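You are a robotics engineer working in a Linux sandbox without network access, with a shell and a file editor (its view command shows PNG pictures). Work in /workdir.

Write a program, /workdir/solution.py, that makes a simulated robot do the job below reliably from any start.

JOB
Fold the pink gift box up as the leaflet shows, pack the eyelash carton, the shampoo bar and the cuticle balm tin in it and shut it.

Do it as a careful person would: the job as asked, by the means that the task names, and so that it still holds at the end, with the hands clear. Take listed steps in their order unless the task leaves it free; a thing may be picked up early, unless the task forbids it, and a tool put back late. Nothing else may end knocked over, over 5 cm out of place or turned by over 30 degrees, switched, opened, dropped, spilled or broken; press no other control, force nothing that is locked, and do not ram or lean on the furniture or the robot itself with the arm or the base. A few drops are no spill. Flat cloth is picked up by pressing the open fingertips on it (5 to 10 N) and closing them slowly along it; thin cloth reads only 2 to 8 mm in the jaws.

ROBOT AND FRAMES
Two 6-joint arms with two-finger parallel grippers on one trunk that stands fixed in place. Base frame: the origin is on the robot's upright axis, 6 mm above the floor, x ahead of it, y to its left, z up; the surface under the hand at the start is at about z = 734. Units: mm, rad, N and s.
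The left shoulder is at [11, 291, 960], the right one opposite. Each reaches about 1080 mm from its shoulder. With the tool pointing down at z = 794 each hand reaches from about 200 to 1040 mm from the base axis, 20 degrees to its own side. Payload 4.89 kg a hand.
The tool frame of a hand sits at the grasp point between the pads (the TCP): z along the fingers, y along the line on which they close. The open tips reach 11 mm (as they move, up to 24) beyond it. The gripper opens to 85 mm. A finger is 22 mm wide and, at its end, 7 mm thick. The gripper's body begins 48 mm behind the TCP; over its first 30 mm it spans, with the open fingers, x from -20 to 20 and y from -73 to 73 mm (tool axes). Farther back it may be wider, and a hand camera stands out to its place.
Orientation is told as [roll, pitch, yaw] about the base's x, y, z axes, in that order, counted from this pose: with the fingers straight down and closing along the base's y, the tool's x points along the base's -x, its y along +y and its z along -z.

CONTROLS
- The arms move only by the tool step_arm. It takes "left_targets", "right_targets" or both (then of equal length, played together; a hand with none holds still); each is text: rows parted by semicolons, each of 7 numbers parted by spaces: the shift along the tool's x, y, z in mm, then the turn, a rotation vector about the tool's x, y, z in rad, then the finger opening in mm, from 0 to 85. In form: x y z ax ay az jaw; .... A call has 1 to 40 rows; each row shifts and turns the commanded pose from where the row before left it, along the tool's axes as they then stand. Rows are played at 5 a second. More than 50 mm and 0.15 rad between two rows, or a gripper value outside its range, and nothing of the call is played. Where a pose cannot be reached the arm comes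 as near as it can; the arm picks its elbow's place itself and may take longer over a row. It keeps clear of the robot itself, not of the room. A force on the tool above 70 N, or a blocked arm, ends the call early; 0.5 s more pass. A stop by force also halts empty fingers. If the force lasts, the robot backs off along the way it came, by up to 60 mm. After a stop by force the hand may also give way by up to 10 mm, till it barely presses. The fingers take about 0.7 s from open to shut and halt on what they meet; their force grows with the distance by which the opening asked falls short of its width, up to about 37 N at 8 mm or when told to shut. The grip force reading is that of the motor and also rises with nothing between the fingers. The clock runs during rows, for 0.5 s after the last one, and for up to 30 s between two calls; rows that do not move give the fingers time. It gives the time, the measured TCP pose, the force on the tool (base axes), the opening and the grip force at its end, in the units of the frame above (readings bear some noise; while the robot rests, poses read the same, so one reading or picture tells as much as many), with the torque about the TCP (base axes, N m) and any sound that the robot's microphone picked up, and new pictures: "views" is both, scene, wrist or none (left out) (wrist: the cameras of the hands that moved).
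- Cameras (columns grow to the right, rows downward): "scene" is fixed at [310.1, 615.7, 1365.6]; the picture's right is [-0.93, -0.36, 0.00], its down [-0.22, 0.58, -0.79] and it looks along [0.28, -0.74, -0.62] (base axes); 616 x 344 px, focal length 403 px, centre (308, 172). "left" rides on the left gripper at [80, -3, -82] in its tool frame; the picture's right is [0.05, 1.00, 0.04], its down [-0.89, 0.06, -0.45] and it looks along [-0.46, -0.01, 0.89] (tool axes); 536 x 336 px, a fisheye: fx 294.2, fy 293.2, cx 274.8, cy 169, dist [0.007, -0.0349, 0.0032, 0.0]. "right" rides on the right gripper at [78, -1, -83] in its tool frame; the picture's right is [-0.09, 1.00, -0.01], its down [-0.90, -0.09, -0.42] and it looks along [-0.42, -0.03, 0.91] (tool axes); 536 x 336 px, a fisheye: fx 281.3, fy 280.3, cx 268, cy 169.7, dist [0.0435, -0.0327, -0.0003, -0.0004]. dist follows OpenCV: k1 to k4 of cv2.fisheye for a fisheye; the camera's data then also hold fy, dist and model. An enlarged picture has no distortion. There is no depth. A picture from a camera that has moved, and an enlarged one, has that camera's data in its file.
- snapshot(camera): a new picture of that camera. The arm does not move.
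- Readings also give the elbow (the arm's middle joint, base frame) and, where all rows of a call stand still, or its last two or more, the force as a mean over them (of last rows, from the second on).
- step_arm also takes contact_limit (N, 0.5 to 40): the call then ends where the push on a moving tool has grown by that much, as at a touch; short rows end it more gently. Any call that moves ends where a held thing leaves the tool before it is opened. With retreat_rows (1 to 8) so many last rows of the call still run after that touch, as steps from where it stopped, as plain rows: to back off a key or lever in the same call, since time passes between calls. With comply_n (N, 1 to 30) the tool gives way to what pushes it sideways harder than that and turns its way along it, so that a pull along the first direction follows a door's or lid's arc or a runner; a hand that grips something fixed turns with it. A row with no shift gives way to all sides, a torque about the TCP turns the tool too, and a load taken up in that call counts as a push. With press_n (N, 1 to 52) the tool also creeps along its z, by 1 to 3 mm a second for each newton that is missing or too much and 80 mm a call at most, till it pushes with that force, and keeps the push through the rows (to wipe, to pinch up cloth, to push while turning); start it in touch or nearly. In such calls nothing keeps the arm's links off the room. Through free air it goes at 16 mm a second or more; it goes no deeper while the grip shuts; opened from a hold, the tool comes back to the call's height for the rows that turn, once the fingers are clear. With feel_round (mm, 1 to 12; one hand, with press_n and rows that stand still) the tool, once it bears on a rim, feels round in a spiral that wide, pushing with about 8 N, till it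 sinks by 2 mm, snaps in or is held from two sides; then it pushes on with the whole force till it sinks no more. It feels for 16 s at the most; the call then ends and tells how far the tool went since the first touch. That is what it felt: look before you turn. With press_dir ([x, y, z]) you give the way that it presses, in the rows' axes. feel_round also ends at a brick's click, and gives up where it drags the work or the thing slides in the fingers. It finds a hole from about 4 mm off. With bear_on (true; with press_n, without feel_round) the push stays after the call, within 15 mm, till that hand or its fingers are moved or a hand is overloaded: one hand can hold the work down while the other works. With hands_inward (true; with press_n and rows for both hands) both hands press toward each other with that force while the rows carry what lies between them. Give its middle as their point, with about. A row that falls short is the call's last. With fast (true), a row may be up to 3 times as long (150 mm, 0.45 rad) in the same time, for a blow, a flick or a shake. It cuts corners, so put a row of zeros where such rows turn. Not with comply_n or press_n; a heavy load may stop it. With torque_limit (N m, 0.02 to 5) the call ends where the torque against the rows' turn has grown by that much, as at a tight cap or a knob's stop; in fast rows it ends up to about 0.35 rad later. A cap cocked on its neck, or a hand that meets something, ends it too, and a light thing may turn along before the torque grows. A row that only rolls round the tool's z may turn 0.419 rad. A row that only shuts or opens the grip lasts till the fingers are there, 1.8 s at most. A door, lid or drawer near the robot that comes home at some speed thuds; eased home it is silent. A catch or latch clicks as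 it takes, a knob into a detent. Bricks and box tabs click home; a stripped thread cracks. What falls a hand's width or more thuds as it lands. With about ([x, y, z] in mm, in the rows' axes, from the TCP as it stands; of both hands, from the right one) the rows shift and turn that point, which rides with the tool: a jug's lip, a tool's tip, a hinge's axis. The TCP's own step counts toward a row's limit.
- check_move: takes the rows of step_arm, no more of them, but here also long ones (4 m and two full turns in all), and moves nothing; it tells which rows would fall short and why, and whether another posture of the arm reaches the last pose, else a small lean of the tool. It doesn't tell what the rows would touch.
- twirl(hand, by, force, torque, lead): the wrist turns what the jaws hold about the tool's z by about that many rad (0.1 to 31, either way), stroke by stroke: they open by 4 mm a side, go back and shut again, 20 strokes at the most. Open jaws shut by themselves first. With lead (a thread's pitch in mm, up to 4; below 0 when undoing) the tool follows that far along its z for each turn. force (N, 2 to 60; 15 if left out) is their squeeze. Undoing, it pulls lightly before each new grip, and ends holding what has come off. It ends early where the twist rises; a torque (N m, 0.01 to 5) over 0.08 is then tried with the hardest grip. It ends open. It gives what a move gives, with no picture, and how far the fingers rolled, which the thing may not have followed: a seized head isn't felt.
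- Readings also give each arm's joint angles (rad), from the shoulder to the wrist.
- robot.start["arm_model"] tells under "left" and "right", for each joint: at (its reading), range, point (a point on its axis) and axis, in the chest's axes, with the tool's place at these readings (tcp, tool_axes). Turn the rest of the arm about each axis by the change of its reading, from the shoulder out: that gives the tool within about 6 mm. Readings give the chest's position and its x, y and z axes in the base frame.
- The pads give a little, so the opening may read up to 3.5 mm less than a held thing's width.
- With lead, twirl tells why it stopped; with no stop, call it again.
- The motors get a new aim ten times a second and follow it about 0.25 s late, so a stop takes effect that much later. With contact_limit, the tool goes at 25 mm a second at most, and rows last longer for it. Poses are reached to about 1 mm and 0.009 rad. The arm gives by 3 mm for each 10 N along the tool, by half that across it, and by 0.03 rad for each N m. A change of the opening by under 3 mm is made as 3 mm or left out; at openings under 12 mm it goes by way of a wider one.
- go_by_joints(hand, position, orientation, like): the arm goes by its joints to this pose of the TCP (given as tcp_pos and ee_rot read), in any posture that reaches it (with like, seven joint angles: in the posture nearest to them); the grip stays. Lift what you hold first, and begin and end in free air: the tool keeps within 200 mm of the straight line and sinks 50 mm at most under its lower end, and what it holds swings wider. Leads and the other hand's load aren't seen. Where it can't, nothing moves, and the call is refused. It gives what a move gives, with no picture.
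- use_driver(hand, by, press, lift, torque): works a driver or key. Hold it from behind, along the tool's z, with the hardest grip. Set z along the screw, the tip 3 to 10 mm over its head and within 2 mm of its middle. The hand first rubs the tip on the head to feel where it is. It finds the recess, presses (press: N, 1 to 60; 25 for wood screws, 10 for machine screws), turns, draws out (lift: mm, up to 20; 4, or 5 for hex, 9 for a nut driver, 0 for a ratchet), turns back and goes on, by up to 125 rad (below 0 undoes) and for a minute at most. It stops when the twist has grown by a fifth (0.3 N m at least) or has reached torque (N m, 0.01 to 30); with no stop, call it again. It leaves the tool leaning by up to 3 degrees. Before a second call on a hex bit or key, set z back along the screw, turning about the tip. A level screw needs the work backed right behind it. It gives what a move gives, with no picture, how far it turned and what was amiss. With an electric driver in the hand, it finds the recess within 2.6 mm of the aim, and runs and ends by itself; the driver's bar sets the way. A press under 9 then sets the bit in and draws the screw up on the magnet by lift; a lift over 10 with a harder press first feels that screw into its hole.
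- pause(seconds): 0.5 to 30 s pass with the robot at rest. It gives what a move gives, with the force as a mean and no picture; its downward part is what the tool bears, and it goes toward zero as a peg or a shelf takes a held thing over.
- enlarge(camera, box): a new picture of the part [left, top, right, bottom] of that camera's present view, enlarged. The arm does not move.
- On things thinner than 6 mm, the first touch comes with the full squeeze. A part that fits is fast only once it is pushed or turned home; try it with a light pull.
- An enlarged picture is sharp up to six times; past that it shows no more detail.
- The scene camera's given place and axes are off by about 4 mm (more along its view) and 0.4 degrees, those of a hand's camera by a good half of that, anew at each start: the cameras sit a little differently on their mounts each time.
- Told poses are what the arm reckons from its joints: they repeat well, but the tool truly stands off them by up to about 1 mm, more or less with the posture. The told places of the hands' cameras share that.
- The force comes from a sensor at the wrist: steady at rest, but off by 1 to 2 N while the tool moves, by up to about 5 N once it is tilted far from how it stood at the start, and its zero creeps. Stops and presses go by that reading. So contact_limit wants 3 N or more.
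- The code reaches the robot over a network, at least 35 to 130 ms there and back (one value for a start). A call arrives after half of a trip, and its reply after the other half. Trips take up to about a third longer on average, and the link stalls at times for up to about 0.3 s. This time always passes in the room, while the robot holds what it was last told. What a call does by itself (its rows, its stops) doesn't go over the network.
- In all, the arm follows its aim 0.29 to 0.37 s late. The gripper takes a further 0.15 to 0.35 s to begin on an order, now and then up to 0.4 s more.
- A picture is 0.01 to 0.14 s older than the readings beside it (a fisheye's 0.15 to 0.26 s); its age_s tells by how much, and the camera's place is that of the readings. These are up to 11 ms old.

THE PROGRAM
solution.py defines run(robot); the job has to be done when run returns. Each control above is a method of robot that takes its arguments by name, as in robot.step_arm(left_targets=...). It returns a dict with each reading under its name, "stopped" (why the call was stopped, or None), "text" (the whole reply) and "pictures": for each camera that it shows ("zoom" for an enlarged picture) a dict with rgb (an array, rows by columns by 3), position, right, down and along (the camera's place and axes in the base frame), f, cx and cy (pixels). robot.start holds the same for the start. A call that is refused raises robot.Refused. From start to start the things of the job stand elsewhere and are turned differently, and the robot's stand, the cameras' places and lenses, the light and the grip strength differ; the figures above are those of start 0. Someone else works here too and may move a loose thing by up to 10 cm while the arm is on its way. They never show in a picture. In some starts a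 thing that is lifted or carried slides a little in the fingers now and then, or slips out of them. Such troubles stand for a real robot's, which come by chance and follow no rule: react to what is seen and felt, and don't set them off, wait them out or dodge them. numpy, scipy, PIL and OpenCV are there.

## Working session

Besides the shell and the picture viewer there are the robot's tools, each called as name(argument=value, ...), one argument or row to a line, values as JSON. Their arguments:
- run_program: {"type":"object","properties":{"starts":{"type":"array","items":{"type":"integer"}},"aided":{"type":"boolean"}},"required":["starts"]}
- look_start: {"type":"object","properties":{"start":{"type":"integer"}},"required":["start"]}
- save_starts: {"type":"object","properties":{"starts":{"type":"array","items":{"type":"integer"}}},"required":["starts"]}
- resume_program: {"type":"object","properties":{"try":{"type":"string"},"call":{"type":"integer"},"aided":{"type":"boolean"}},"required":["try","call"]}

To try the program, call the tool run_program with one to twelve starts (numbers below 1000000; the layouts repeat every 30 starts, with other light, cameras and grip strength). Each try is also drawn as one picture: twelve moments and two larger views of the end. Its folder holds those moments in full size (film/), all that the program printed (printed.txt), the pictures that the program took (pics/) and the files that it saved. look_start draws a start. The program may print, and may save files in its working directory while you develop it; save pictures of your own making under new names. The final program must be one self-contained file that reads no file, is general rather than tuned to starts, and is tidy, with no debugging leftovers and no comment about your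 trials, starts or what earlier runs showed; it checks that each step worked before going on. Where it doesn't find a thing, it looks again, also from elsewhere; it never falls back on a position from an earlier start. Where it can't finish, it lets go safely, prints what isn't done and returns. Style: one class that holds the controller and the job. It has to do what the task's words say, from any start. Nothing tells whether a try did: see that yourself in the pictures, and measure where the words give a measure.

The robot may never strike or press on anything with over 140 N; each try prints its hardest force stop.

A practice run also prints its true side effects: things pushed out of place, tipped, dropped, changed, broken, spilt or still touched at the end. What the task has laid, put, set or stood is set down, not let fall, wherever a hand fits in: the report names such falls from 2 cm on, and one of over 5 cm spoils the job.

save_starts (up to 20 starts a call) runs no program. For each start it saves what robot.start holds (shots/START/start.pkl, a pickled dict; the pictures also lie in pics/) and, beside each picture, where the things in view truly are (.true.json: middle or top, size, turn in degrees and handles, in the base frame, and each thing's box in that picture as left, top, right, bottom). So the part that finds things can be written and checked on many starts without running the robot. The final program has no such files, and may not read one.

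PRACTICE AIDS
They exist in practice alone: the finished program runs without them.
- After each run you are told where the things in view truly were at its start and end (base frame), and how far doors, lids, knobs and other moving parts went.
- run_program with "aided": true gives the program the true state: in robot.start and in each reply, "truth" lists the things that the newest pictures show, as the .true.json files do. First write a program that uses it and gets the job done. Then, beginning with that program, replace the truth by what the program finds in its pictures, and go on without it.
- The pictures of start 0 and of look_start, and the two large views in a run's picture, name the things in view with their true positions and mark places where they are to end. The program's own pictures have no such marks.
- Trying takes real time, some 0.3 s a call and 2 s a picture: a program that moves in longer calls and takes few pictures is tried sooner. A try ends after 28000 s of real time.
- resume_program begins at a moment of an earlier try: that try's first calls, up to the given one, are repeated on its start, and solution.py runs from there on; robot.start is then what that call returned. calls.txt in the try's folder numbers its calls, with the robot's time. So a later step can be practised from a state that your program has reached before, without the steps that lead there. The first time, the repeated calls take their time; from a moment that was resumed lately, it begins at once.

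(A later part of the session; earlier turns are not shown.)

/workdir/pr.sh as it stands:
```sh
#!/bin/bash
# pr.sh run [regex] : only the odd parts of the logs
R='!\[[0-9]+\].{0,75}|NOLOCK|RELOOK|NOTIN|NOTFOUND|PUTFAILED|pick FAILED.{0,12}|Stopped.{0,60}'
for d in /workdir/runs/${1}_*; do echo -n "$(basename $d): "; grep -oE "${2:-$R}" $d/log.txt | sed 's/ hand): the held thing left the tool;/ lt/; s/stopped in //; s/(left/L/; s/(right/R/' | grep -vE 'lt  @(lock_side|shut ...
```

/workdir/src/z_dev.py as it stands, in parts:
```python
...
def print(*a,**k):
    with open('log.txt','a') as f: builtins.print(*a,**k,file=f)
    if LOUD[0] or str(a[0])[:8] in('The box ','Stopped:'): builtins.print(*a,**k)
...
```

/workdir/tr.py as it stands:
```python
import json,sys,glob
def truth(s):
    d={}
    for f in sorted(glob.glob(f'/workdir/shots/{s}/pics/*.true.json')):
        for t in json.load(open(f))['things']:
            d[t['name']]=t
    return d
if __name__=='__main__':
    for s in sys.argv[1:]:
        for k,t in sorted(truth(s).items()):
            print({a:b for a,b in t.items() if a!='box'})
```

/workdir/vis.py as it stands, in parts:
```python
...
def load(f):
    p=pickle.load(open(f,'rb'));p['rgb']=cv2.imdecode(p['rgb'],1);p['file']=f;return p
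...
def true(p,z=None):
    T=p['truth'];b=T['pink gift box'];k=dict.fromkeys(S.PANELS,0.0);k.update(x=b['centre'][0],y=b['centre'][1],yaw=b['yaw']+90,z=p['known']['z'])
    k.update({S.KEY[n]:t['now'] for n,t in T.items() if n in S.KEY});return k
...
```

run_program(
  starts=[10062,11010,11046,11081,11119,11147,11176,11191],
)

```text
start 10062: the program ran to its end; ended at 1012 s after 523 calls; force stops 0; side effects: none; picture: runs/059_start10062/film.png
truly, at the start (base frame, mm): pink gift box middle [670.0, -140.0, 749.0], turned -150.0 degrees; eyelash carton middle [510.0, -405.0, 762.0], turned 48.0 degrees; pink gift box inside top [672.0, -144.0, 751.0], turned -150.0 degrees; shampoo bar middle [603.0, -445.0, 764.0], turned -171.0 degrees; cuticle balm tin middle [625.0, -511.0, 762.0], turned 41.0 degrees; pink gift box front wall middle [628.0, -69.0, 749.0], turned to 0.0 degrees (shut 90.0, open 0.0); gift goods board middle [582.0, -458.0, 751.0], turned 39.0 degrees; pink gift box right front ear middle [530.0, -127.0, 749.0], turned to -0.0 degrees (shut 90.0, open 0.0); pink gift box left front ear middle [727.0, -12.0, 749.0], turned to -0.0 degrees (shut 90.0, open 0.0); pink gift box right outer wall middle [563.0, -202.0, 749.0], turned to -0.0 degrees (shut 90.0, open 0.0); pink gift box right wall top middle [535.0, -219.0, 749.0], turned to 0.0 degrees (shut 90.0, open 0.0); pink gift box left outer wall middle [776.0, -79.0, 749.0], turned to -0.0 degrees (shut 90.0, open 0.0); pink gift box right inner wall middle [507.0, -235.0, 749.0], turned to 0.0 degrees (shut 90.0, open 0.0); pink gift box left wall top middle [804.0, -62.0, 749.0], turned to 0.0 degrees (shut 90.0, open 0.0); pink gift box back wall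 middle [712.0, -213.0, 749.0], turned to -0.0 degrees (shut 90.0, open 0.0); pink gift box right back ear middle [613.0, -269.0, 749.0], turned to 0.0 degrees (shut 90.0, open 0.0)
truly, at the end (base frame, mm): pink gift box middle [672.0, -149.0, 749.0], turned -144.0 degrees; eyelash carton middle [677.0, -145.0, 777.0], turned 35.0 degrees; pink gift box inside top [674.0, -152.0, 751.0], turned -144.0 degrees; shampoo bar middle [648.0, -181.0, 760.0], turned 125.0 degrees; cuticle balm tin middle [706.0, -139.0, 759.0], turned 34.0 degrees; pink gift box left wall top middle [745.0, -97.0, 808.0], turned to 93.3 degrees (shut 90.0, open 0.0); pink gift box right wall top middle [598.0, -202.0, 808.0], turned to 93.9 degrees (shut 90.0, open 0.0); pink gift box left front ear middle [727.0, -72.0, 778.0], turned to 89.5 degrees (shut 90.0, open 0.0); pink gift box right front ear middle [581.0, -177.0, 778.0], turned to 89.5 degrees (shut 90.0, open 0.0); pink gift box left outer wall middle [748.0, -95.0, 779.0], turned to 89.5 degrees (shut 90.0, open 0.0); pink gift box right outer wall middle [596.0, -204.0, 779.0], turned to 89.6 degrees (shut 90.0, open 0.0); pink gift box left inner wall middle [742.0, -99.0, 779.0], turned to 86.0 degrees (shut 90.0, open 0.0); pink gift box left lid wing middle [738.0, -103.0, 784.0], turned to 92.1 degrees (shut 90.0, open 0.0); pink gift box right inner wall middle [601.0, -199.0, 779.0], turned to 85.4 degrees (shut 90.0, open 0.0); pink gift box right lid wing middle [606.0, -197.0, 784.0], turned to 92.5 degrees (shut 90.0, open 0.0); pink gift box left back ear middle [762.0, -121.0, 777.0], turned to 89.5 degrees (shut 90.0, open 0.0)
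truly, parts that move: pink gift box front wall turns from 90 (shut) to 0 (open) degrees: 0 at the start, 0 to 147 on the way, 89.3 at the end; pink gift box right front ear turns from 90 (shut) to 0 (open) degrees: -0 at the start, -27.9 to 151.1 on the way, 89.5 at the end; pink gift box left front ear turns from 90 (shut) to 0 (open) degrees: -0 at the start, -27.9 to 154.2 on the way, 89.5 at the end; pink gift box right outer wall turns from 90 (shut) to 0 (open) degrees: -0 at the start, -0 to 90.7 on the way, 89.6 at the end; pink gift box right wall top turns from 90 (shut) to 0 (open) degrees: 0 at the start, -0.3 to 94.9 on the way, 93.9 at the end; pink gift box left outer wall turns from 90 (shut) to 0 (open) degrees: -0 at the start, -0 to 90.5 on the way, 89.5 at the end; pink gift box right inner wall turns from 90 (shut) to 0 (open) degrees: 0 at the start, 0 to 108.7 on the way, 85.4 at the end; pink gift box left wall top turns from 90 (shut) to 0 (open) degrees: 0 at the start, -0.4 to 94.2 on the way, 93.3 at the end
The box is folded, packed and shut.

start 11010: the program ran to its end; ended at 979 s after 515 calls; force stops 0; side effects: none; picture: runs/059_start11010/film.png
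truly, at the start (base frame, mm): pink gift box middle [588.0, 2.0, 735.0], turned -68.0 degrees; eyelash carton middle [504.0, -409.0, 748.0], turned -2.0 degrees; pink gift box inside top [592.0, 4.0, 737.0], turned -68.0 degrees; shampoo bar middle [483.0, -339.0, 750.0], turned 172.0 degrees; cuticle balm tin middle [505.0, -268.0, 749.0], turned -82.0 degrees; pink gift box left outer wall middle [542.0, 116.0, 735.0], turned to -0.0 degrees (shut 90.0, open 0.0); pink gift box left wall top middle [530.0, 147.0, 735.0], turned to 0.0 degrees (shut 90.0, open 0.0); pink gift box left back ear middle [622.0, 138.0, 735.0], turned to 0.0 degrees (shut 90.0, open 0.0); pink gift box left front ear middle [469.0, 76.0, 735.0], turned to -0.0 degrees (shut 90.0, open 0.0); pink gift box left inner wall middle [517.0, 176.0, 735.0], turned to 0.0 degrees (shut 90.0, open 0.0); gift goods board middle [506.0, -336.0, 737.0], turned 166.0 degrees; pink gift box back wall middle [666.0, 34.0, 735.0], turned to -0.0 degrees (shut 90.0, open 0.0); pink gift box front wall middle [511.0, -29.0, 735.0], turned to 0.0 degrees (shut 90.0, open 0.0); pink gift box left lid wing middle [703.0, 161.0, 735.0], turned to 0.0 degrees (shut 90.0, open 0.0); pink gift box lid middle [742.0, 64.0, 735.0], turned to -0.0 degrees (shut 90.0, open 0.0); pink gift box right outer wall middle [635.0, -112.0, 735.0], turned to -0.0 degrees (shut 90.0, open 0.0)
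truly, at the end (base frame, mm): pink gift box middle [603.0, 9.0, 735.0], turned -70.0 degrees; eyelash carton middle [600.0, 15.0, 764.0], turned 110.0 degrees; pink gift box inside top [607.0, 10.0, 737.0], turned -70.0 degrees; shampoo bar middle [627.0, -20.0, 747.0], turned -161.0 degrees; cuticle balm tin middle [602.0, 45.0, 746.0], turned -37.0 degrees; pink gift box left wall top middle [572.0, 93.0, 794.0], turned to 92.5 degrees (shut 90.0, open 0.0); pink gift box right wall top middle [634.0, -76.0, 794.0], turned to 94.0 degrees (shut 90.0, open 0.0); pink gift box left front ear middle [543.0, 83.0, 764.0], turned to 89.5 degrees (shut 90.0, open 0.0); pink gift box right front ear middle [605.0, -87.0, 764.0], turned to 89.5 degrees (shut 90.0, open 0.0); pink gift box left outer wall middle [571.0, 96.0, 765.0], turned to 89.5 degrees (shut 90.0, open 0.0); pink gift box right outer wall middle [635.0, -79.0, 765.0], turned to 89.6 degrees (shut 90.0, open 0.0); pink gift box left inner wall middle [573.0, 90.0, 765.0], turned to 86.8 degrees (shut 90.0, open 0.0); pink gift box left lid wing middle [576.0, 85.0, 771.0], turned to 91.3 degrees (shut 90.0, open 0.0); pink gift box right inner wall middle [633.0, -73.0, 765.0], turned to 85.3 degrees (shut 90.0, open 0.0); pink gift box right lid wing middle [632.0, -67.0, 771.0], turned to 92.6 degrees (shut 90.0, open 0.0); pink gift box left back ear middle [600.0, 103.0, 763.0], turned to 89.5 degrees (shut 90.0, open 0.0)
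truly, parts that move: pink gift box left outer wall turns from 90 (shut) to 0 (open) degrees: -0 at the start, -0 to 90.5 on the way, 89.5 at the end; pink gift box left wall top turns from 90 (shut) to 0 (open) degrees: 0 at the start, -0.2 to 92.9 on the way, 92.5 at the end; pink gift box left back ear turns from 90 (shut) to 0 (open) degrees: 0 at the start, -26.1 to 148.5 on the way, 89.5 at the end; pink gift box left front ear turns from 90 (shut) to 0 (open) degrees: -0 at the start, -29.1 to 151.8 on the way, 89.5 at the end; pink gift box left inner wall turns from 90 (shut) to 0 (open) degrees: 0 at the start, 0 to 108.3 on the way, 86.8 at the end; pink gift box back wall turns from 90 (shut) to 0 (open) degrees: -0 at the start, -0 to 145.8 on the way, 91 at the end; pink gift box front wall turns from 90 (shut) to 0 (open) degrees: 0 at the start, 0 to 147.3 on the way, 89.3 at the end; pink gift box left lid wing turns from 90 (shut) to 0 (open) degrees: 0 at the start, -1.1 to 154.8 on the way, 91.3 at the end
The box is folded, packed and shut.

start 11046: the program ran to its end; ended at 995 s after 520 calls; force stops 0; side effects: none; picture: runs/059_start11046/film.png
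truly, at the start (base frame, mm): pink gift box middle [668.0, 103.0, 743.0], turned -109.0 degrees; eyelash carton middle [748.0, -250.0, 755.0], turned -14.0 degrees; pink gift box inside top [672.0, 101.0, 745.0], turned -109.0 degrees; shampoo bar middle [656.0, -253.0, 757.0], turned 79.0 degrees; cuticle balm tin middle [578.0, -185.0, 756.0], turned 178.0 degrees; gift goods board middle [665.0, -228.0, 745.0], turned -104.0 degrees; pink gift box front wall middle [589.0, 130.0, 743.0], turned to 0.0 degrees (shut 90.0, open 0.0); pink gift box right front ear middle [554.0, 22.0, 743.0], turned to -0.0 degrees (shut 90.0, open 0.0); pink gift box right inner wall middle [607.0, -75.0, 743.0], turned to 0.0 degrees (shut 90.0, open 0.0); pink gift box left front ear middle [627.0, 237.0, 743.0], turned to -0.0 degrees (shut 90.0, open 0.0); pink gift box right outer wall middle [628.0, -14.0, 743.0], turned to -0.0 degrees (shut 90.0, open 0.0); pink gift box right lid wing middle [792.0, -49.0, 743.0], turned to 0.0 degrees (shut 90.0, open 0.0); pink gift box right back ear middle [709.0, -32.0, 743.0], turned to 0.0 degrees (shut 90.0, open 0.0); pink gift box right wall top middle [618.0, -45.0, 743.0], turned to 0.0 degrees (shut 90.0, open 0.0); pink gift box left outer wall middle [708.0, 219.0, 743.0], turned to -0.0 degrees (shut 90.0, open 0.0); pink gift box back wall middle [747.0, 76.0, 743.0], turned to -0.0 degrees (shut 90.0, open 0.0)
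truly, at the end (base frame, mm): pink gift box middle [685.0, 97.0, 743.0], turned -107.0 degrees; eyelash carton middle [688.0, 104.0, 772.0], turned 73.0 degrees; pink gift box inside top [688.0, 96.0, 745.0], turned -107.0 degrees; shampoo bar middle [686.0, 59.0, 755.0], turned -18.0 degrees; cuticle balm tin middle [705.0, 127.0, 753.0], turned 174.0 degrees; pink gift box left wall top middle [711.0, 183.0, 802.0], turned to 92.9 degrees (shut 90.0, open 0.0); pink gift box right wall top middle [658.0, 11.0, 802.0], turned to 92.5 degrees (shut 90.0, open 0.0); pink gift box left front ear middle [682.0, 192.0, 772.0], turned to 89.5 degrees (shut 90.0, open 0.0); pink gift box right front ear middle [629.0, 20.0, 772.0], turned to 89.5 degrees (shut 90.0, open 0.0); pink gift box left outer wall middle [712.0, 186.0, 773.0], turned to 89.5 degrees (shut 90.0, open 0.0); pink gift box right outer wall middle [657.0, 8.0, 773.0], turned to 89.5 degrees (shut 90.0, open 0.0); pink gift box left inner wall middle [710.0, 180.0, 773.0], turned to 86.4 degrees (shut 90.0, open 0.0); pink gift box left lid wing middle [709.0, 175.0, 778.0], turned to 91.8 degrees (shut 90.0, open 0.0); pink gift box right inner wall middle [659.0, 14.0, 773.0], turned to 86.8 degrees (shut 90.0, open 0.0); pink gift box right lid wing middle [662.0, 19.0, 778.0], turned to 93.2 degrees (shut 90.0, open 0.0); pink gift box left back ear middle [739.0, 174.0, 771.0], turned to 89.5 degrees (shut 90.0, open 0.0)
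truly, parts that move: pink gift box front wall turns from 90 (shut) to 0 (open) degrees: 0 at the start, 0 to 147 on the way, 89.2 at the end; pink gift box right front ear turns from 90 (shut) to 0 (open) degrees: -0 at the start, -27.9 to 152 on the way, 89.5 at the end; pink gift box right inner wall turns from 90 (shut) to 0 (open) degrees: 0 at the start, 0 to 108.6 on the way, 86.8 at the end; pink gift box left front ear turns from 90 (shut) to 0 (open) degrees: -0 at the start, -27.9 to 151.2 on the way, 89.5 at the end; pink gift box right outer wall turns from 90 (shut) to 0 (open) degrees: -0 at the start, -0 to 90.5 on the way, 89.5 at the end; pink gift box right lid wing turns from 90 (shut) to 0 (open) degrees: 0 at the start, -1 to 158.1 on the way, 93.2 at the end; pink gift box right back ear turns from 90 (shut) to 0 (open) degrees: 0 at the start, -25.3 to 149.8 on the way, 89.5 at the end; pink gift box right wall top turns from 90 (shut) to 0 (open) degrees: 0 at the start, -0.3 to 95.5 on the way, 92.5 at the end
The box is folded, packed and shut.

start 11081: the program ran to its end; ended at 948 s after 505 calls; force stops 0; side effects: none; picture: runs/059_start11081/film.png
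truly, at the start (base frame, mm): pink gift box middle [550.0, 345.0, 750.0], turned -96.0 degrees; eyelash carton middle [667.0, -172.0, 762.0], turned 57.0 degrees; pink gift box inside top [554.0, 344.0, 751.0], turned -96.0 degrees; shampoo bar middle [602.0, -151.0, 763.0], turned 52.0 degrees; cuticle balm tin middle [566.0, -84.0, 763.0], turned -72.0 degrees; gift goods board middle [611.0, -133.0, 751.0], turned -132.0 degrees; pink gift box left back ear middle [644.0, 449.0, 750.0], turned to 0.0 degrees (shut 90.0, open 0.0); pink gift box left lid wing middle [726.0, 429.0, 750.0], turned to 0.0 degrees (shut 90.0, open 0.0); pink gift box back wall middle [633.0, 335.0, 750.0], turned to -0.0 degrees (shut 90.0, open 0.0); pink gift box lid middle [714.0, 326.0, 750.0], turned to -0.0 degrees (shut 90.0, open 0.0); pink gift box left outer wall middle [563.0, 467.0, 750.0], turned to -0.0 degrees (shut 90.0, open 0.0); pink gift box left wall top middle [567.0, 499.0, 750.0], turned to 0.0 degrees (shut 90.0, open 0.0); pink gift box tuck flap middle [792.0, 318.0, 750.0], turned to -0.0 degrees (shut 90.0, open 0.0); pink gift box left inner wall middle [570.0, 532.0, 750.0], turned to 0.0 degrees (shut 90.0, open 0.0); pink gift box right lid wing middle [703.0, 223.0, 750.0], turned to 0.0 degrees (shut 90.0, open 0.0); pink gift box right back ear middle [619.0, 223.0, 750.0], turned to 0.0 degrees (shut 90.0, open 0.0)
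truly, at the end (base frame, mm): pink gift box middle [565.0, 338.0, 750.0], turned -100.0 degrees; eyelash carton middle [565.0, 346.0, 776.0], turned 80.0 degrees; pink gift box inside top [568.0, 338.0, 751.0], turned -100.0 degrees; shampoo bar middle [570.0, 299.0, 760.0], turned -12.0 degrees; cuticle balm tin middle [583.0, 370.0, 759.0], turned -78.0 degrees; pink gift box left wall top middle [581.0, 427.0, 808.0], turned to 93.3 degrees (shut 90.0, open 0.0); pink gift box right wall top middle [549.0, 250.0, 808.0], turned to 93.9 degrees (shut 90.0, open 0.0); pink gift box left front ear middle [550.0, 433.0, 778.0], turned to 89.5 degrees (shut 90.0, open 0.0); pink gift box right front ear middle [518.0, 255.0, 778.0], turned to 89.5 degrees (shut 90.0, open 0.0); pink gift box left outer wall middle [581.0, 430.0, 779.0], turned to 89.5 degrees (shut 90.0, open 0.0); pink gift box right outer wall middle [548.0, 246.0, 779.0], turned to 89.6 degrees (shut 90.0, open 0.0); pink gift box left inner wall middle [580.0, 423.0, 779.0], turned to 86.0 degrees (shut 90.0, open 0.0); pink gift box left lid wing middle [580.0, 418.0, 785.0], turned to 93.1 degrees (shut 90.0, open 0.0); pink gift box right inner wall middle [549.0, 253.0, 779.0], turned to 85.4 degrees (shut 90.0, open 0.0); pink gift box right lid wing middle [551.0, 258.0, 785.0], turned to 91.5 degrees (shut 90.0, open 0.0); pink gift box left back ear middle [610.0, 422.0, 777.0], turned to 89.5 degrees (shut 90.0, open 0.0)
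truly, parts that move: pink gift box left back ear turns from 90 (shut) to 0 (open) degrees: 0 at the start, -27.9 to 152.2 on the way, 89.5 at the end; pink gift box left lid wing turns from 90 (shut) to 0 (open) degrees: 0 at the start, -0.1 to 157.4 on the way, 93.1 at the end; pink gift box back wall turns from 90 (shut) to 0 (open) degrees: -0 at the start, -0 to 146.9 on the way, 91.1 at the end; pink gift box lid turns from 90 (shut) to 0 (open) degrees: -0 at the start, -49.1 to 91.4 on the way, 91.4 at the end; pink gift box left outer wall turns from 90 (shut) to 0 (open) degrees: -0 at the start, -0 to 90.7 on the way, 89.5 at the end; pink gift box left wall top turns from 90 (shut) to 0 (open) degrees: 0 at the start, -0.4 to 95 on the way, 93.3 at the end; pink gift box tuck flap turns from 90 (shut) to 0 (open) degrees: -0 at the start, -0 to 111.1 on the way, 88.2 at the end; pink gift box left inner wall turns from 90 (shut) to 0 (open) degrees: 0 at the start, 0 to 110.7 on the way, 86 at the end
The box is folded, packed and shut.

start 11119: the program ran to its end; ended at 999 s after 538 calls; force stops 0; side effects: none; picture: runs/059_start11119/film.png
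truly, at the start (base frame, mm): pink gift box middle [706.0, 294.0, 732.0], turned -106.0 degrees; eyelash carton middle [634.0, -67.0, 746.0], turned 162.0 degrees; pink gift box inside top [709.0, 293.0, 734.0], turned -106.0 degrees; shampoo bar middle [709.0, -106.0, 747.0], turned -118.0 degrees; cuticle balm tin middle [789.0, -108.0, 746.0], turned -172.0 degrees; pink gift box front wall middle [625.0, 317.0, 732.0], turned to 0.0 degrees (shut 90.0, open 0.0); pink gift box right front ear middle [595.0, 207.0, 732.0], turned to -0.0 degrees (shut 90.0, open 0.0); pink gift box left front ear middle [658.0, 426.0, 732.0], turned to -0.0 degrees (shut 90.0, open 0.0); gift goods board middle [716.0, -88.0, 734.0], turned 76.0 degrees; pink gift box right outer wall middle [672.0, 176.0, 732.0], turned to -0.0 degrees (shut 90.0, open 0.0); pink gift box right wall top middle [663.0, 144.0, 732.0], turned to 0.0 degrees (shut 90.0, open 0.0); pink gift box left outer wall middle [739.0, 412.0, 732.0], turned to -0.0 degrees (shut 90.0, open 0.0); pink gift box right inner wall middle [654.0, 113.0, 732.0], turned to 0.0 degrees (shut 90.0, open 0.0); pink gift box left wall top middle [748.0, 444.0, 732.0], turned to 0.0 degrees (shut 90.0, open 0.0); pink gift box back wall middle [786.0, 271.0, 732.0], turned to -0.0 degrees (shut 90.0, open 0.0); pink gift box right back ear middle [753.0, 162.0, 732.0], turned to 0.0 degrees (shut 90.0, open 0.0)
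truly, at the end (base frame, mm): pink gift box middle [716.0, 291.0, 732.0], turned -108.0 degrees; eyelash carton middle [718.0, 299.0, 762.0], turned -108.0 degrees; pink gift box inside top [720.0, 290.0, 734.0], turned -108.0 degrees; shampoo bar middle [717.0, 251.0, 744.0], turned 164.0 degrees; cuticle balm tin middle [738.0, 321.0, 742.0], turned -173.0 degrees; pink gift box right wall top middle [688.0, 205.0, 791.0], turned to 94.0 degrees (shut 90.0, open 0.0); pink gift box left wall top middle [745.0, 377.0, 791.0], turned to 93.4 degrees (shut 90.0, open 0.0); pink gift box right front ear middle [659.0, 215.0, 761.0], turned to 89.5 degrees (shut 90.0, open 0.0); pink gift box left front ear middle [716.0, 386.0, 761.0], turned to 89.5 degrees (shut 90.0, open 0.0); pink gift box right outer wall middle [687.0, 202.0, 762.0], turned to 89.6 degrees (shut 90.0, open 0.0); pink gift box left outer wall middle [746.0, 380.0, 762.0], turned to 89.5 degrees (shut 90.0, open 0.0); pink gift box right inner wall middle [689.0, 209.0, 762.0], turned to 85.3 degrees (shut 90.0, open 0.0); pink gift box right lid wing middle [691.0, 214.0, 767.0], turned to 92.1 degrees (shut 90.0, open 0.0); pink gift box left inner wall middle [743.0, 373.0, 762.0], turned to 85.9 degrees (shut 90.0, open 0.0); pink gift box left lid wing middle [743.0, 368.0, 767.0], turned to 92.7 degrees (shut 90.0, open 0.0); pink gift box right back ear middle [716.0, 196.0, 760.0], turned to 89.5 degrees (shut 90.0, open 0.0)
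truly, parts that move: pink gift box front wall turns from 90 (shut) to 0 (open) degrees: 0 at the start, 0 to 148.2 on the way, 89.2 at the end; pink gift box right front ear turns from 90 (shut) to 0 (open) degrees: -0 at the start, -33 to 154.2 on the way, 89.5 at the end; pink gift box left front ear turns from 90 (shut) to 0 (open) degrees: -0 at the start, -33 to 152.8 on the way, 89.5 at the end; pink gift box right outer wall turns from 90 (shut) to 0 (open) degrees: -0 at the start, -0 to 90.4 on the way, 89.6 at the end; pink gift box right wall top turns from 90 (shut) to 0 (open) degrees: 0 at the start, -0.3 to 97.6 on the way, 94 at the end; pink gift box left outer wall turns from 90 (shut) to 0 (open) degrees: -0 at the start, -0 to 90.5 on the way, 89.5 at the end; pink gift box right inner wall turns from 90 (shut) to 0 (open) degrees: 0 at the start, 0 to 109.1 on the way, 85.3 at the end; pink gift box left wall top turns from 90 (shut) to 0 (open) degrees: 0 at the start, -0.4 to 95 on the way, 93.4 at the end
The box is folded, packed and shut.

start 11147: the program ran to its end; ended at 982 s after 522 calls; force stops 0; side effects: none; picture: runs/059_start11147/film.png
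truly, at the start (base frame, mm): pink gift box middle [568.0, -23.0, 750.0], turned -66.0 degrees; eyelash carton middle [436.0, -352.0, 763.0], turned 92.0 degrees; pink gift box inside top [572.0, -21.0, 751.0], turned -66.0 degrees; shampoo bar middle [534.0, -346.0, 764.0], turned -124.0 degrees; cuticle balm tin middle [615.0, -328.0, 763.0], turned 25.0 degrees; pink gift box left outer wall middle [517.0, 89.0, 750.0], turned to -0.0 degrees (shut 90.0, open 0.0); pink gift box left back ear middle [596.0, 115.0, 750.0], turned to 0.0 degrees (shut 90.0, open 0.0); pink gift box back wall middle [645.0, 12.0, 750.0], turned to -0.0 degrees (shut 90.0, open 0.0); pink gift box left wall top middle [504.0, 119.0, 750.0], turned to 0.0 degrees (shut 90.0, open 0.0); pink gift box left front ear middle [447.0, 47.0, 750.0], turned to -0.0 degrees (shut 90.0, open 0.0); pink gift box front wall middle [493.0, -57.0, 750.0], turned to 0.0 degrees (shut 90.0, open 0.0); pink gift box left inner wall middle [490.0, 148.0, 750.0], turned to 0.0 degrees (shut 90.0, open 0.0); pink gift box left lid wing middle [676.0, 140.0, 750.0], turned to 0.0 degrees (shut 90.0, open 0.0); pink gift box lid middle [719.0, 46.0, 750.0], turned to -0.0 degrees (shut 90.0, open 0.0); pink gift box right outer wall middle [619.0, -135.0, 750.0], turned to -0.0 degrees (shut 90.0, open 0.0); pink gift box right back ear middle [690.0, -92.0, 750.0], turned to 0.0 degrees (shut 90.0, open 0.0)
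truly, at the end (base frame, mm): pink gift box middle [583.0, -17.0, 750.0], turned -67.0 degrees; eyelash carton middle [581.0, -12.0, 779.0], turned 113.0 degrees; pink gift box inside top [587.0, -16.0, 751.0], turned -67.0 degrees; shampoo bar middle [607.0, -49.0, 762.0], turned -158.0 degrees; cuticle balm tin middle [579.0, 16.0, 760.0], turned 77.0 degrees; pink gift box left wall top middle [547.0, 66.0, 809.0], turned to 93.5 degrees (shut 90.0, open 0.0); pink gift box right wall top middle [619.0, -100.0, 809.0], turned to 94.0 degrees (shut 90.0, open 0.0); pink gift box left front ear middle [519.0, 53.0, 778.0], turned to 89.5 degrees (shut 90.0, open 0.0); pink gift box left outer wall middle [546.0, 69.0, 780.0], turned to 89.5 degrees (shut 90.0, open 0.0); pink gift box right front ear middle [591.0, -112.0, 778.0], turned to 89.5 degrees (shut 90.0, open 0.0); pink gift box right outer wall middle [620.0, -103.0, 780.0], turned to 89.6 degrees (shut 90.0, open 0.0); pink gift box left lid wing middle [552.0, 58.0, 785.0], turned to 91.4 degrees (shut 90.0, open 0.0); pink gift box left inner wall middle [549.0, 62.0, 780.0], turned to 85.8 degrees (shut 90.0, open 0.0); pink gift box right inner wall middle [617.0, -96.0, 780.0], turned to 85.3 degrees (shut 90.0, open 0.0); pink gift box right lid wing middle [616.0, -91.0, 785.0], turned to 93.4 degrees (shut 90.0, open 0.0); pink gift box left back ear middle [575.0, 77.0, 778.0], turned to 89.5 degrees (shut 90.0, open 0.0)
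truly, parts that move: pink gift box left outer wall turns from 90 (shut) to 0 (open) degrees: -0 at the start, -0 to 90.5 on the way, 89.5 at the end; pink gift box left back ear turns from 90 (shut) to 0 (open) degrees: 0 at the start, -26.8 to 151.1 on the way, 89.5 at the end; pink gift box back wall turns from 90 (shut) to 0 (open) degrees: -0 at the start, -0 to 146 on the way, 90.9 at the end; pink gift box left wall top turns from 90 (shut) to 0 (open) degrees: 0 at the start, -0.4 to 95.7 on the way, 93.5 at the end; pink gift box left front ear turns from 90 (shut) to 0 (open) degrees: -0 at the start, -30 to 151.5 on the way, 89.5 at the end; pink gift box front wall turns from 90 (shut) to 0 (open) degrees: 0 at the start, 0 to 147.5 on the way, 89.4 at the end; pink gift box left inner wall turns from 90 (shut) to 0 (open) degrees: 0 at the start, 0 to 110.4 on the way, 85.8 at the end; pink gift box left lid wing turns from 90 (shut) to 0 (open) degrees: 0 at the start, -0.7 to 155.4 on the way, 91.4 at the end
The box is folded, packed and shut.

start 11176: the program ran to its end; ended at 994 s after 513 calls; force stops 0; side effects: none; picture: runs/059_start11176/film.png
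truly, at the start (base frame, mm): pink gift box middle [627.0, 118.0, 740.0], turned -88.0 degrees; eyelash carton middle [752.0, -147.0, 753.0], turned -173.0 degrees; pink gift box inside top [631.0, 119.0, 742.0], turned -88.0 degrees; shampoo bar middle [760.0, -217.0, 754.0], turned -5.0 degrees; cuticle balm tin middle [792.0, -305.0, 754.0], turned -166.0 degrees; pink gift box left inner wall middle [621.0, 307.0, 740.0], turned to 0.0 degrees (shut 90.0, open 0.0); pink gift box left wall top middle [622.0, 274.0, 740.0], turned to 0.0 degrees (shut 90.0, open 0.0); pink gift box left back ear middle [706.0, 235.0, 740.0], turned to 0.0 degrees (shut 90.0, open 0.0); pink gift box left outer wall middle [623.0, 241.0, 740.0], turned to -0.0 degrees (shut 90.0, open 0.0); pink gift box left lid wing middle [790.0, 228.0, 740.0], turned to 0.0 degrees (shut 90.0, open 0.0); pink gift box left front ear middle [542.0, 229.0, 740.0], turned to -0.0 degrees (shut 90.0, open 0.0); pink gift box back wall middle [711.0, 121.0, 740.0], turned to -0.0 degrees (shut 90.0, open 0.0); pink gift box lid middle [793.0, 124.0, 740.0], turned to -0.0 degrees (shut 90.0, open 0.0); pink gift box front wall middle [544.0, 116.0, 740.0], turned to 0.0 degrees (shut 90.0, open 0.0); pink gift box right inner wall middle [634.0, -70.0, 740.0], turned to 0.0 degrees (shut 90.0, open 0.0); pink gift box tuck flap middle [871.0, 127.0, 740.0], turned to -0.0 degrees (shut 90.0, open 0.0)
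truly, at the end (base frame, mm): pink gift box middle [642.0, 117.0, 740.0], turned -92.0 degrees; eyelash carton middle [643.0, 125.0, 768.0], turned -92.0 degrees; pink gift box inside top [646.0, 117.0, 742.0], turned -92.0 degrees; shampoo bar middle [653.0, 82.0, 751.0], turned -3.0 degrees; cuticle balm tin middle [654.0, 150.0, 751.0], turned -140.0 degrees; pink gift box left wall top middle [645.0, 207.0, 799.0], turned to 93.2 degrees (shut 90.0, open 0.0); pink gift box right wall top middle [639.0, 27.0, 799.0], turned to 94.1 degrees (shut 90.0, open 0.0); pink gift box left front ear middle [614.0, 208.0, 769.0], turned to 89.5 degrees (shut 90.0, open 0.0); pink gift box right front ear middle [608.0, 28.0, 769.0], turned to 89.5 degrees (shut 90.0, open 0.0); pink gift box left outer wall middle [645.0, 211.0, 770.0], turned to 89.5 degrees (shut 90.0, open 0.0); pink gift box right outer wall middle [639.0, 24.0, 770.0], turned to 89.6 degrees (shut 90.0, open 0.0); pink gift box left inner wall middle [645.0, 203.0, 770.0], turned to 86.1 degrees (shut 90.0, open 0.0); pink gift box left lid wing middle [646.0, 198.0, 775.0], turned to 92.2 degrees (shut 90.0, open 0.0); pink gift box right inner wall middle [639.0, 31.0, 770.0], turned to 85.2 degrees (shut 90.0, open 0.0); pink gift box right lid wing middle [640.0, 36.0, 775.0], turned to 91.7 degrees (shut 90.0, open 0.0); pink gift box left back ear middle [675.0, 206.0, 768.0], turned to 89.5 degrees (shut 90.0, open 0.0)
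truly, parts that move: pink gift box left inner wall turns from 90 (shut) to 0 (open) degrees: 0 at the start, 0 to 109.2 on the way, 86.1 at the end; pink gift box left wall top turns from 90 (shut) to 0 (open) degrees: 0 at the start, -0.2 to 97.6 on the way, 93.2 at the end; pink gift box left back ear turns from 90 (shut) to 0 (open) degrees: 0 at the start, -27.9 to 149.7 on the way, 89.5 at the end; pink gift box left outer wall turns from 90 (shut) to 0 (open) degrees: -0 at the start, -0 to 90.7 on the way, 89.5 at the end; pink gift box left lid wing turns from 90 (shut) to 0 (open) degrees: 0 at the start, -0.6 to 156.5 on the way, 92.2 at the end; pink gift box left front ear turns from 90 (shut) to 0 (open) degrees: -0 at the start, -46.7 to 151.5 on the way, 89.5 at the end; pink gift box back wall turns from 90 (shut) to 0 (open) degrees: -0 at the start, -0 to 146.6 on the way, 91 at the end; pink gift box lid turns from 90 (shut) to 0 (open) degrees: -0 at the start, -48.7 to 91.5 on the way, 91.5 at the end
The box is folded, packed and shut.

start 11191: the program ran to its end; ended at 990 s after 538 calls; force stops 0; side effects: none; picture: runs/059_start11191/film.png
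truly, at the start (base frame, mm): pink gift box middle [703.0, 63.0, 734.0], turned -84.0 degrees; eyelash carton middle [660.0, -215.0, 746.0], turned 178.0 degrees; pink gift box inside top [707.0, 64.0, 735.0], turned -84.0 degrees; shampoo bar middle [635.0, -294.0, 748.0], turned -49.0 degrees; cuticle balm tin middle [638.0, -400.0, 747.0], turned 166.0 degrees; pink gift box left front ear middle [610.0, 168.0, 734.0], turned to -0.0 degrees (shut 90.0, open 0.0); gift goods board middle [650.0, -296.0, 735.0], turned 0.0 degrees; pink gift box front wall middle [620.0, 55.0, 734.0], turned to 0.0 degrees (shut 90.0, open 0.0); pink gift box left outer wall middle [691.0, 186.0, 734.0], turned to -0.0 degrees (shut 90.0, open 0.0); pink gift box left wall top middle [688.0, 218.0, 734.0], turned to 0.0 degrees (shut 90.0, open 0.0); pink gift box left inner wall middle [685.0, 250.0, 734.0], turned to 0.0 degrees (shut 90.0, open 0.0); pink gift box left back ear middle [774.0, 184.0, 734.0], turned to 0.0 degrees (shut 90.0, open 0.0); pink gift box right front ear middle [632.0, -58.0, 734.0], turned to -0.0 degrees (shut 90.0, open 0.0); pink gift box back wall middle [786.0, 71.0, 734.0], turned to -0.0 degrees (shut 90.0, open 0.0); pink gift box right outer wall middle [715.0, -59.0, 734.0], turned to -0.0 degrees (shut 90.0, open 0.0); pink gift box right wall top middle [718.0, -92.0, 734.0], turned to 0.0 degrees (shut 90.0, open 0.0)
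truly, at the end (base frame, mm): pink gift box middle [723.0, 62.0, 734.0], turned -84.0 degrees; eyelash carton middle [721.0, 69.0, 763.0], turned -85.0 degrees; pink gift box inside top [727.0, 62.0, 735.0], turned -84.0 degrees; shampoo bar middle [740.0, 28.0, 746.0], turned 5.0 degrees; cuticle balm tin middle [733.0, 97.0, 744.0], turned -150.0 degrees; pink gift box left wall top middle [714.0, 152.0, 793.0], turned to 93.3 degrees (shut 90.0, open 0.0); pink gift box right wall top middle [732.0, -28.0, 793.0], turned to 93.6 degrees (shut 90.0, open 0.0); pink gift box left front ear middle [683.0, 149.0, 762.0], turned to 89.5 degrees (shut 90.0, open 0.0); pink gift box right front ear middle [701.0, -31.0, 762.0], turned to 89.5 degrees (shut 90.0, open 0.0); pink gift box left outer wall middle [714.0, 155.0, 764.0], turned to 89.5 degrees (shut 90.0, open 0.0); pink gift box right outer wall middle [732.0, -31.0, 764.0], turned to 89.5 degrees (shut 90.0, open 0.0); pink gift box left inner wall middle [714.0, 148.0, 764.0], turned to 86.0 degrees (shut 90.0, open 0.0); pink gift box left lid wing middle [716.0, 143.0, 769.0], turned to 91.9 degrees (shut 90.0, open 0.0); pink gift box right lid wing middle [732.0, -20.0, 769.0], turned to 89.4 degrees (shut 90.0, open 0.0); pink gift box right inner wall middle [731.0, -24.0, 764.0], turned to 85.7 degrees (shut 90.0, open 0.0); pink gift box left back ear middle [743.0, 155.0, 762.0], turned to 89.5 degrees (shut 90.0, open 0.0)
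truly, parts that move: pink gift box left front ear turns from 90 (shut) to 0 (open) degrees: -0 at the start, -30.4 to 153.9 on the way, 89.5 at the end; pink gift box front wall turns from 90 (shut) to 0 (open) degrees: 0 at the start, 0 to 147.6 on the way, 89.3 at the end; pink gift box left outer wall turns from 90 (shut) to 0 (open) degrees: -0 at the start, -0 to 90.7 on the way, 89.5 at the end; pink gift box left wall top turns from 90 (shut) to 0 (open) degrees: 0 at the start, -0.2 to 95 on the way, 93.3 at the end; pink gift box left inner wall turns from 90 (shut) to 0 (open) degrees: 0 at the start, 0 to 111 on the way, 86 at the end; pink gift box left back ear turns from 90 (shut) to 0 (open) degrees: 0 at the start, -27.5 to 146.4 on the way, 89.5 at the end; pink gift box right front ear turns from 90 (shut) to 0 (open) degrees: -0 at the start, -30.4 to 153 on the way, 89.5 at the end; pink gift box back wall turns from 90 (shut) to 0 (open) degrees: -0 at the start, -0 to 146.3 on the way, 91.1 at the end
The box is folded, packed and shut.
```

```bash
cd /workdir; ./pr.sh 059 2>&1 | grep -v 'click, click' | cut -c1-200 | head -40; ls pics | head -40; cat geo.py; python3 - <<'E'
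from tr import truth
import numpy as np
for n in('eyelash carton','shampoo bar','cuticle balm tin','pink gift box inside'):
    a=[]
    for i in [*range(20),*range(30,50)]:
        try: a.append(truth(i)[n]['size'])
        except Exception as e: pass
    a=np.array(a);print(n,len(a),a.min(0),a.max(0))
E
```

```text
059_start10062: 
059_start11010: pick FAILED w19.8 f0.0  
059_start11046: 
059_start11081: 
059_start11119: pick FAILED w7.3 f0.0  
059_start11147: 
059_start11176: 
m.png
import numpy as np,pickle,cv2
from scipy.spatial import ConvexHull
from lib import *
from functools import lru_cache
S=lambda a:np.sin(np.radians(a));C=lambda a:np.cos(np.radians(a))
def ori(s,out=0,back=0,spin=0): return rx(-s*out)@ry(-back)@rz(s*spin)@DOWN
def at(s,p,out=0,back=0,spin=0,jaw=0,tp=(0,0)):
    R=ori(s,out,back,spin);return np.array([p[0],s*p[1],p[2]])-R@[tp[0],s*tp[1],tipz(jaw)],R,jaw
def prism(yz,x0,x1): return np.array([(x,y,z) for y,z in yz for x in(x0,x1)],float)
@lru_cache(None)
def pieces(j):
    t=tipz(j);h=j/2;ky=np.interp(j,[0,50,85],[62,69,70]);kz=np.interp(j,[0,50,85],[-64,-77,-88]);o={}
    for s in(1,-1):
        m=lambda L:[(s*a,b) for a,b in L]
        o['pad%+d'%s]=prism(m([(h,t),(h+6.5,t),(h+6.5,t-37.5),(h,t-37.5)]),-11,11)
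        o['fing%+d'%s]=prism(m([(h+6,t-6.5),(h+13.5,t-6.5),(h+33,t-49),(h+30,t-56),(h+2,t-48)]),-7.5,7.5)
        o['foll%+d'%s]=prism(m([(h+2,t-40),(h+13,t-40),(h+13,t-52),(h+2,t-52)]),-14,14)
        o['knuck%+d'%s]=prism(m([(h+33,t-49),(ky,kz),(ky-6,kz-7),(40,-85),(h+22,t-53)]),-11,11)
        o['link%+d'%s]=prism(m([(h+2,t-55),(h+13,t-55),(19,-84),(7,-84)]),-19,19)
    o['palm']=prism([(-25,-50),(25,-50),(42,-80),(38,-100),(-38,-100),(-42,-80)],-15,15)
    cyl=lambda r,a,b:np.array([(r*C(q),r*S(q),z) for q in range(0,360,30) for z in(a,b)])
    o['body']=cyl(39,-100,-190);o['wrist']=cyl(46,-190,-300)
    o['xbox']=prism([(-16,-84),(16,-84),(16,-122),(-16,-122)],-55,-32)
    o['cam']=np.array([(x,y,z) for x,z in[(63,-94),(86,-83),(98,-105),(74,-116)] for y in(-16,16)],float)
    o['stalk']=np.array([(x,y,z) for x,z in[(37,-128),(37,-117),(70,-102),(73,-112)] for y in(-6,6)],float)
    r={}
    for k,v in o.items():
        H=ConvexHull(v);pts=[v]
        for f in H.simplices:
            for a,b in((0,1),(1,2),(0,2)): pts.append(np.linspace(v[f[a]],v[f[b]],6))
        r[k]=(np.unique(H.equations.round(5),axis=0),np.unique(np.vstack(pts).round(0),axis=0))
    return r
def dist(pose,P,skip=()):
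    p,R,j=pose;Q=(P-p)@R
    return min((float((Q@e[:,:3].T+e[:,3]).max(1).min()),k) for k,(e,_) in pieces(round(j)).items() if not k.startswith(tuple(skip)))
def pts(pose,skip=()):
    p,R,j=pose;return np.vstack([v for k,(_,v) in pieces(round(j)).items() if not k.startswith(tuple(skip))])@R.T+p
sym=lambda L:L+[(x,-y) for x,y in L[::-1]]
PAN={'floor':(None,None,None,sym([(-54,93.2),(54,93.2)])),
 'fw':('floor',(-54,0),(0,1),sym([(-112.4,90),(-54,90)])),'bw':('floor',(54,0),(0,-1),sym([(54,90),(113,90)])),
 'l':('bw',(113,0),(0,-1),sym([(113,82),(217.6,82)])),'tf':('l',(217.6,0),(0,-1),sym([(217.6,78),(252,78),(265,72),(271,58)]))}
for n,s in(('l',1),('r',-1)):
    m=lambda L:[(x,s*y) for x,y in L];ear=[(57,90),(57,136),(61,139.5),(95,139.5),(109,115),(110,90)]
    PAN[n+'be']=('bw',(0,s*90),(s,0),m(ear));PAN[n+'fe']=('fw',(0,s*90),(s,0),m([(-x,y) for x,y in ear]))
    PAN[n+'ow']=('floor',(0,s*93.2),(s,0),m([(-55.5,93.2),(55.5,93.2),(55.5,152.3),(-55.5,152.3)]))
    PAN[n+'wt']=(n+'ow',(0,s*152.3),(s,0),m([(-51.5,159.2),(51.5,159.2),(51.5,152.3),(-51.5,152.3)]))
    PAN[n+'iw']=(n+'wt',(0,s*159.2),(s,0),m([(-51.5,159.2),(51.5,159.2),(48.5,217),(-48.5,217)]))
    PAN[n+'lw']=('l',(0,s*82),(s,0),m([(115,82),(118,93),(124,104),(134,115),(146,124),(161,133),(195,133),(211,82)]))
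GR={}
for k,(_,_,_,poly) in PAN.items():
    a=np.array(poly,np.float32);g=[(x,y) for x in np.arange(a[:,0].min(),a[:,0].max(),4) for y in np.arange(a[:,1].min(),a[:,1].max(),4) if cv2.pointPolygonTest(a,(float(x),float(y)),False)>0]
    for u,v in zip(a,np.roll(a,1,0)): g+=list(np.linspace(u,v,int(np.linalg.norm(u-v)/2)+2))
    GR[k]=np.c_[np.array(g),np.full(len(g),1.4)]
def frames(ang):
    F={}
    for k,(par,pv,ax,_) in PAN.items():
        if par is None: F[k]=(np.eye(3),np.zeros(3));continue
        R0,t0=F[par];Q=Rot.from_rotvec(np.radians(ang.get(k,0))*np.r_[ax,0]).as_matrix();pv=np.r_[pv,1.4]
        F[k]=(R0@Q,R0@(pv-Q@pv)+t0)
    return F
def report(tag,poses,ang,lim=8,skip=('pad',)):
    F=frames(ang);out=[]
    for i,po in enumerate(poses):
        for k,(R,t) in F.items():
            d,n=dist(po,GR[k]@R.T+t,skip);d-=1.4
            if d<lim and not(k=='floor' and n.startswith('fing') and d>-1.5): out.append('%d:%s/%s %.0f'%(i,k,n,d))
        z=pts(po,('pad','fing'))[:,2].min()
        if z<30: out.append('%d:low %.0f'%(i,z))
    if len(poses)==2:
        d,n=min(dist(poses[0],pts(poses[1])),dist(poses[1],pts(poses[0])))
        if d<45: out.append('hands/%s %.0f'%(n,d))
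    print(tag,' '.join(out))
def arm(s,p,R):
    """analytic UR posture: returns (spare reach, wrist1 pos, wrist2 pos, elbow, j5)"""
    base=np.array([60,s*420,960.]);w=p-R[:,2]*242-base;r=np.hypot(*w[:2]);a=np.arctan2(w[1],w[0])+s*np.arcsin(127/r)
    u=np.array([np.cos(a),np.sin(a),0]);n=np.array([-u[1],u[0],0]);ax=np.cross(R[:,2],n);ax/=np.linalg.norm(ax)
    w1=w-100*ax+s*127*n;d=np.linalg.norm(w1);c=np.clip((425**2+d*d-392**2)/(850*d),-1,1);el=np.arctan2(w1[2],w1@u)+np.arccos(c)
    return 817-d,w1+base,w+base,base+425*(np.cos(el)*u+[0,0,np.sin(el)]),np.degrees(np.arcsin(R[:,2]@n))
from tr import truth
LAY=[truth(i) for i in range(20)]
def reach(tag,s,pose):
    o=[]
    for t in LAY:
        b=t['pink gift box'];B=rz(b['yaw']+90);c=np.array(b['centre'])-[0,0,1.4];r=arm(s,c+B@pose[0],B@pose[1]);o.append((r[0],r[1][2]-c[2]-60))
    o=np.array(o);print(tag,s,'spare',o[:,0].round().astype(int),'w1 min %.0f'%o[:,1].min())
eyelash carton 40 [89. 42. 15.] [104.  50.  17.]
shampoo bar 40 [65. 44. 18.] [76. 52. 20.]
cuticle balm tin 40 [46. 46. 16.] [53. 53. 18.]
pink gift box inside 40 [142.  81.] [142.  81.]
```

```bash
cd /workdir && ls runs | head -8; ls runs/00[1-3]*/pics 2>/dev/null | head -40; cat tr.py; python3 - <<'E'
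import json
d=json.load(open('/workdir/shots/0/pics/000_scene.true.json'))
d=d if isinstance(d,list) else d.get('things',d)
for t in d:
    if 'leaflet' in t['name']: print(t)
E
```

```text
002_start10
003_start10
004_start10
005_start10
006_start10
007_start10
008_start10
009_start10
runs/002_start10/pics:
000_left.json
000_left.png
000_right.json
000_right.png
000_scene.json
000_scene.png
001_zoom.json
001_zoom.png
002_zoom.json
002_zoom.png
003_zoom.json
003_zoom.png
004_zoom.json
004_zoom.png
005_zoom.json
005_zoom.png
006_zoom.json
006_zoom.png
007_zoom.json
007_zoom.png

runs/003_start10/pics:
000_left.json
000_left.png
000_right.json
000_right.png
000_scene.json
000_scene.png
001_left.json
001_left.png
001_scene.json
001_scene.png
002_zoom.json
002_zoom.png
003_zoom.json
003_zoom.png
004_left.json
004_left.png
004_scene.json
import json,sys,glob
def truth(s):
    d={}
    for f in sorted(glob.glob(f'/workdir/shots/{s}/pics/*.true.json')):
        for t in json.load(open(f))['things']:
            d[t['name']]=t
    return d
if __name__=='__main__':
    for s in sys.argv[1:]:
        for k,t in sorted(truth(s).items()):
            print({a:b for a,b in t.items() if a!='box'})
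```

```bash
cd /workdir && python3 - <<'E'
import json,cv2,numpy as np
ims=[]
for s in [*range(20),*range(30,50)]:
    for t in json.load(open(f'shots/{s}/pics/000_scene.true.json'))['things']:
        if 'leaflet' in t['name']:
            l,u,r,b=[int(v) for v in t['box']];im=cv2.imread(f'shots/{s}/pics/000_scene.png')
            if l>=0 and u>=0: ims.append(((r-l)*(b-u),s,cv2.resize(im[u:b,l:r],(400,400),interpolation=cv2.INTER_CUBIC)))
ims.sort(key=lambda a:-a[0]);print([a[1] for a in ims])
z=cv2.resize(cv2.imread('runs/002_start10/pics/001_zoom.png'),(800,800),interpolation=cv2.INTER_CUBIC)
cv2.imwrite('pics/m.png',np.hstack([z,np.vstack([ims[0][2],ims[3][2]]),np.vstack([ims[5][2],ims[8][2]])]))
E
```

```text
[]Traceback (most recent call last):
  File "<stdin>", line 10, in <module>
IndexError: list index out of range
```

View /workdir/pics/m.png

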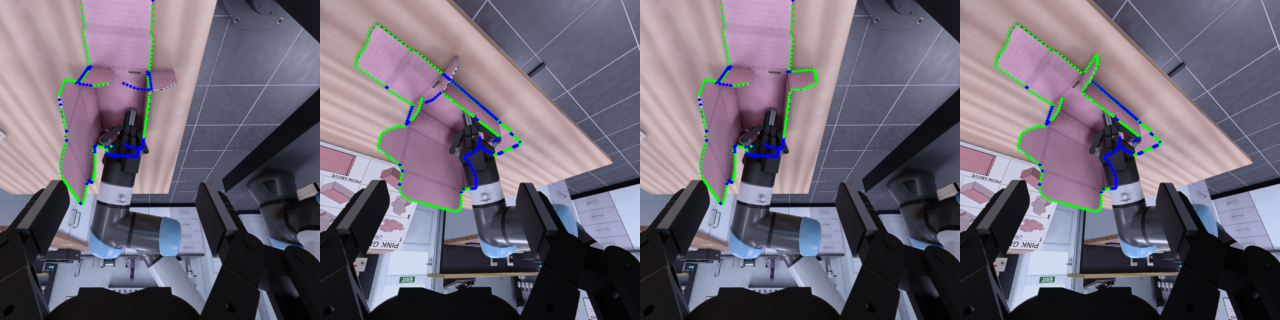

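```bash
cd /workdir && python3 - <<'E'
import cv2,numpy as np
R=lambda im,w,h:cv2.resize(im,(w,h),interpolation=cv2.INTER_CUBIC)
z=[R(cv2.imread(f'runs/002_start10/pics/00{i}_zoom.png'),640,520) for i in (1,2)]
s=[R(cv2.imread(f'shots/{i}/pics/000_scene.png')[20:320,:330],320,290) for i in (0,2,5,12)]
cv2.imwrite('pics/m.png',np.vstack([np.hstack(z),np.hstack(s)]))
E
```

```text
(no output)
```

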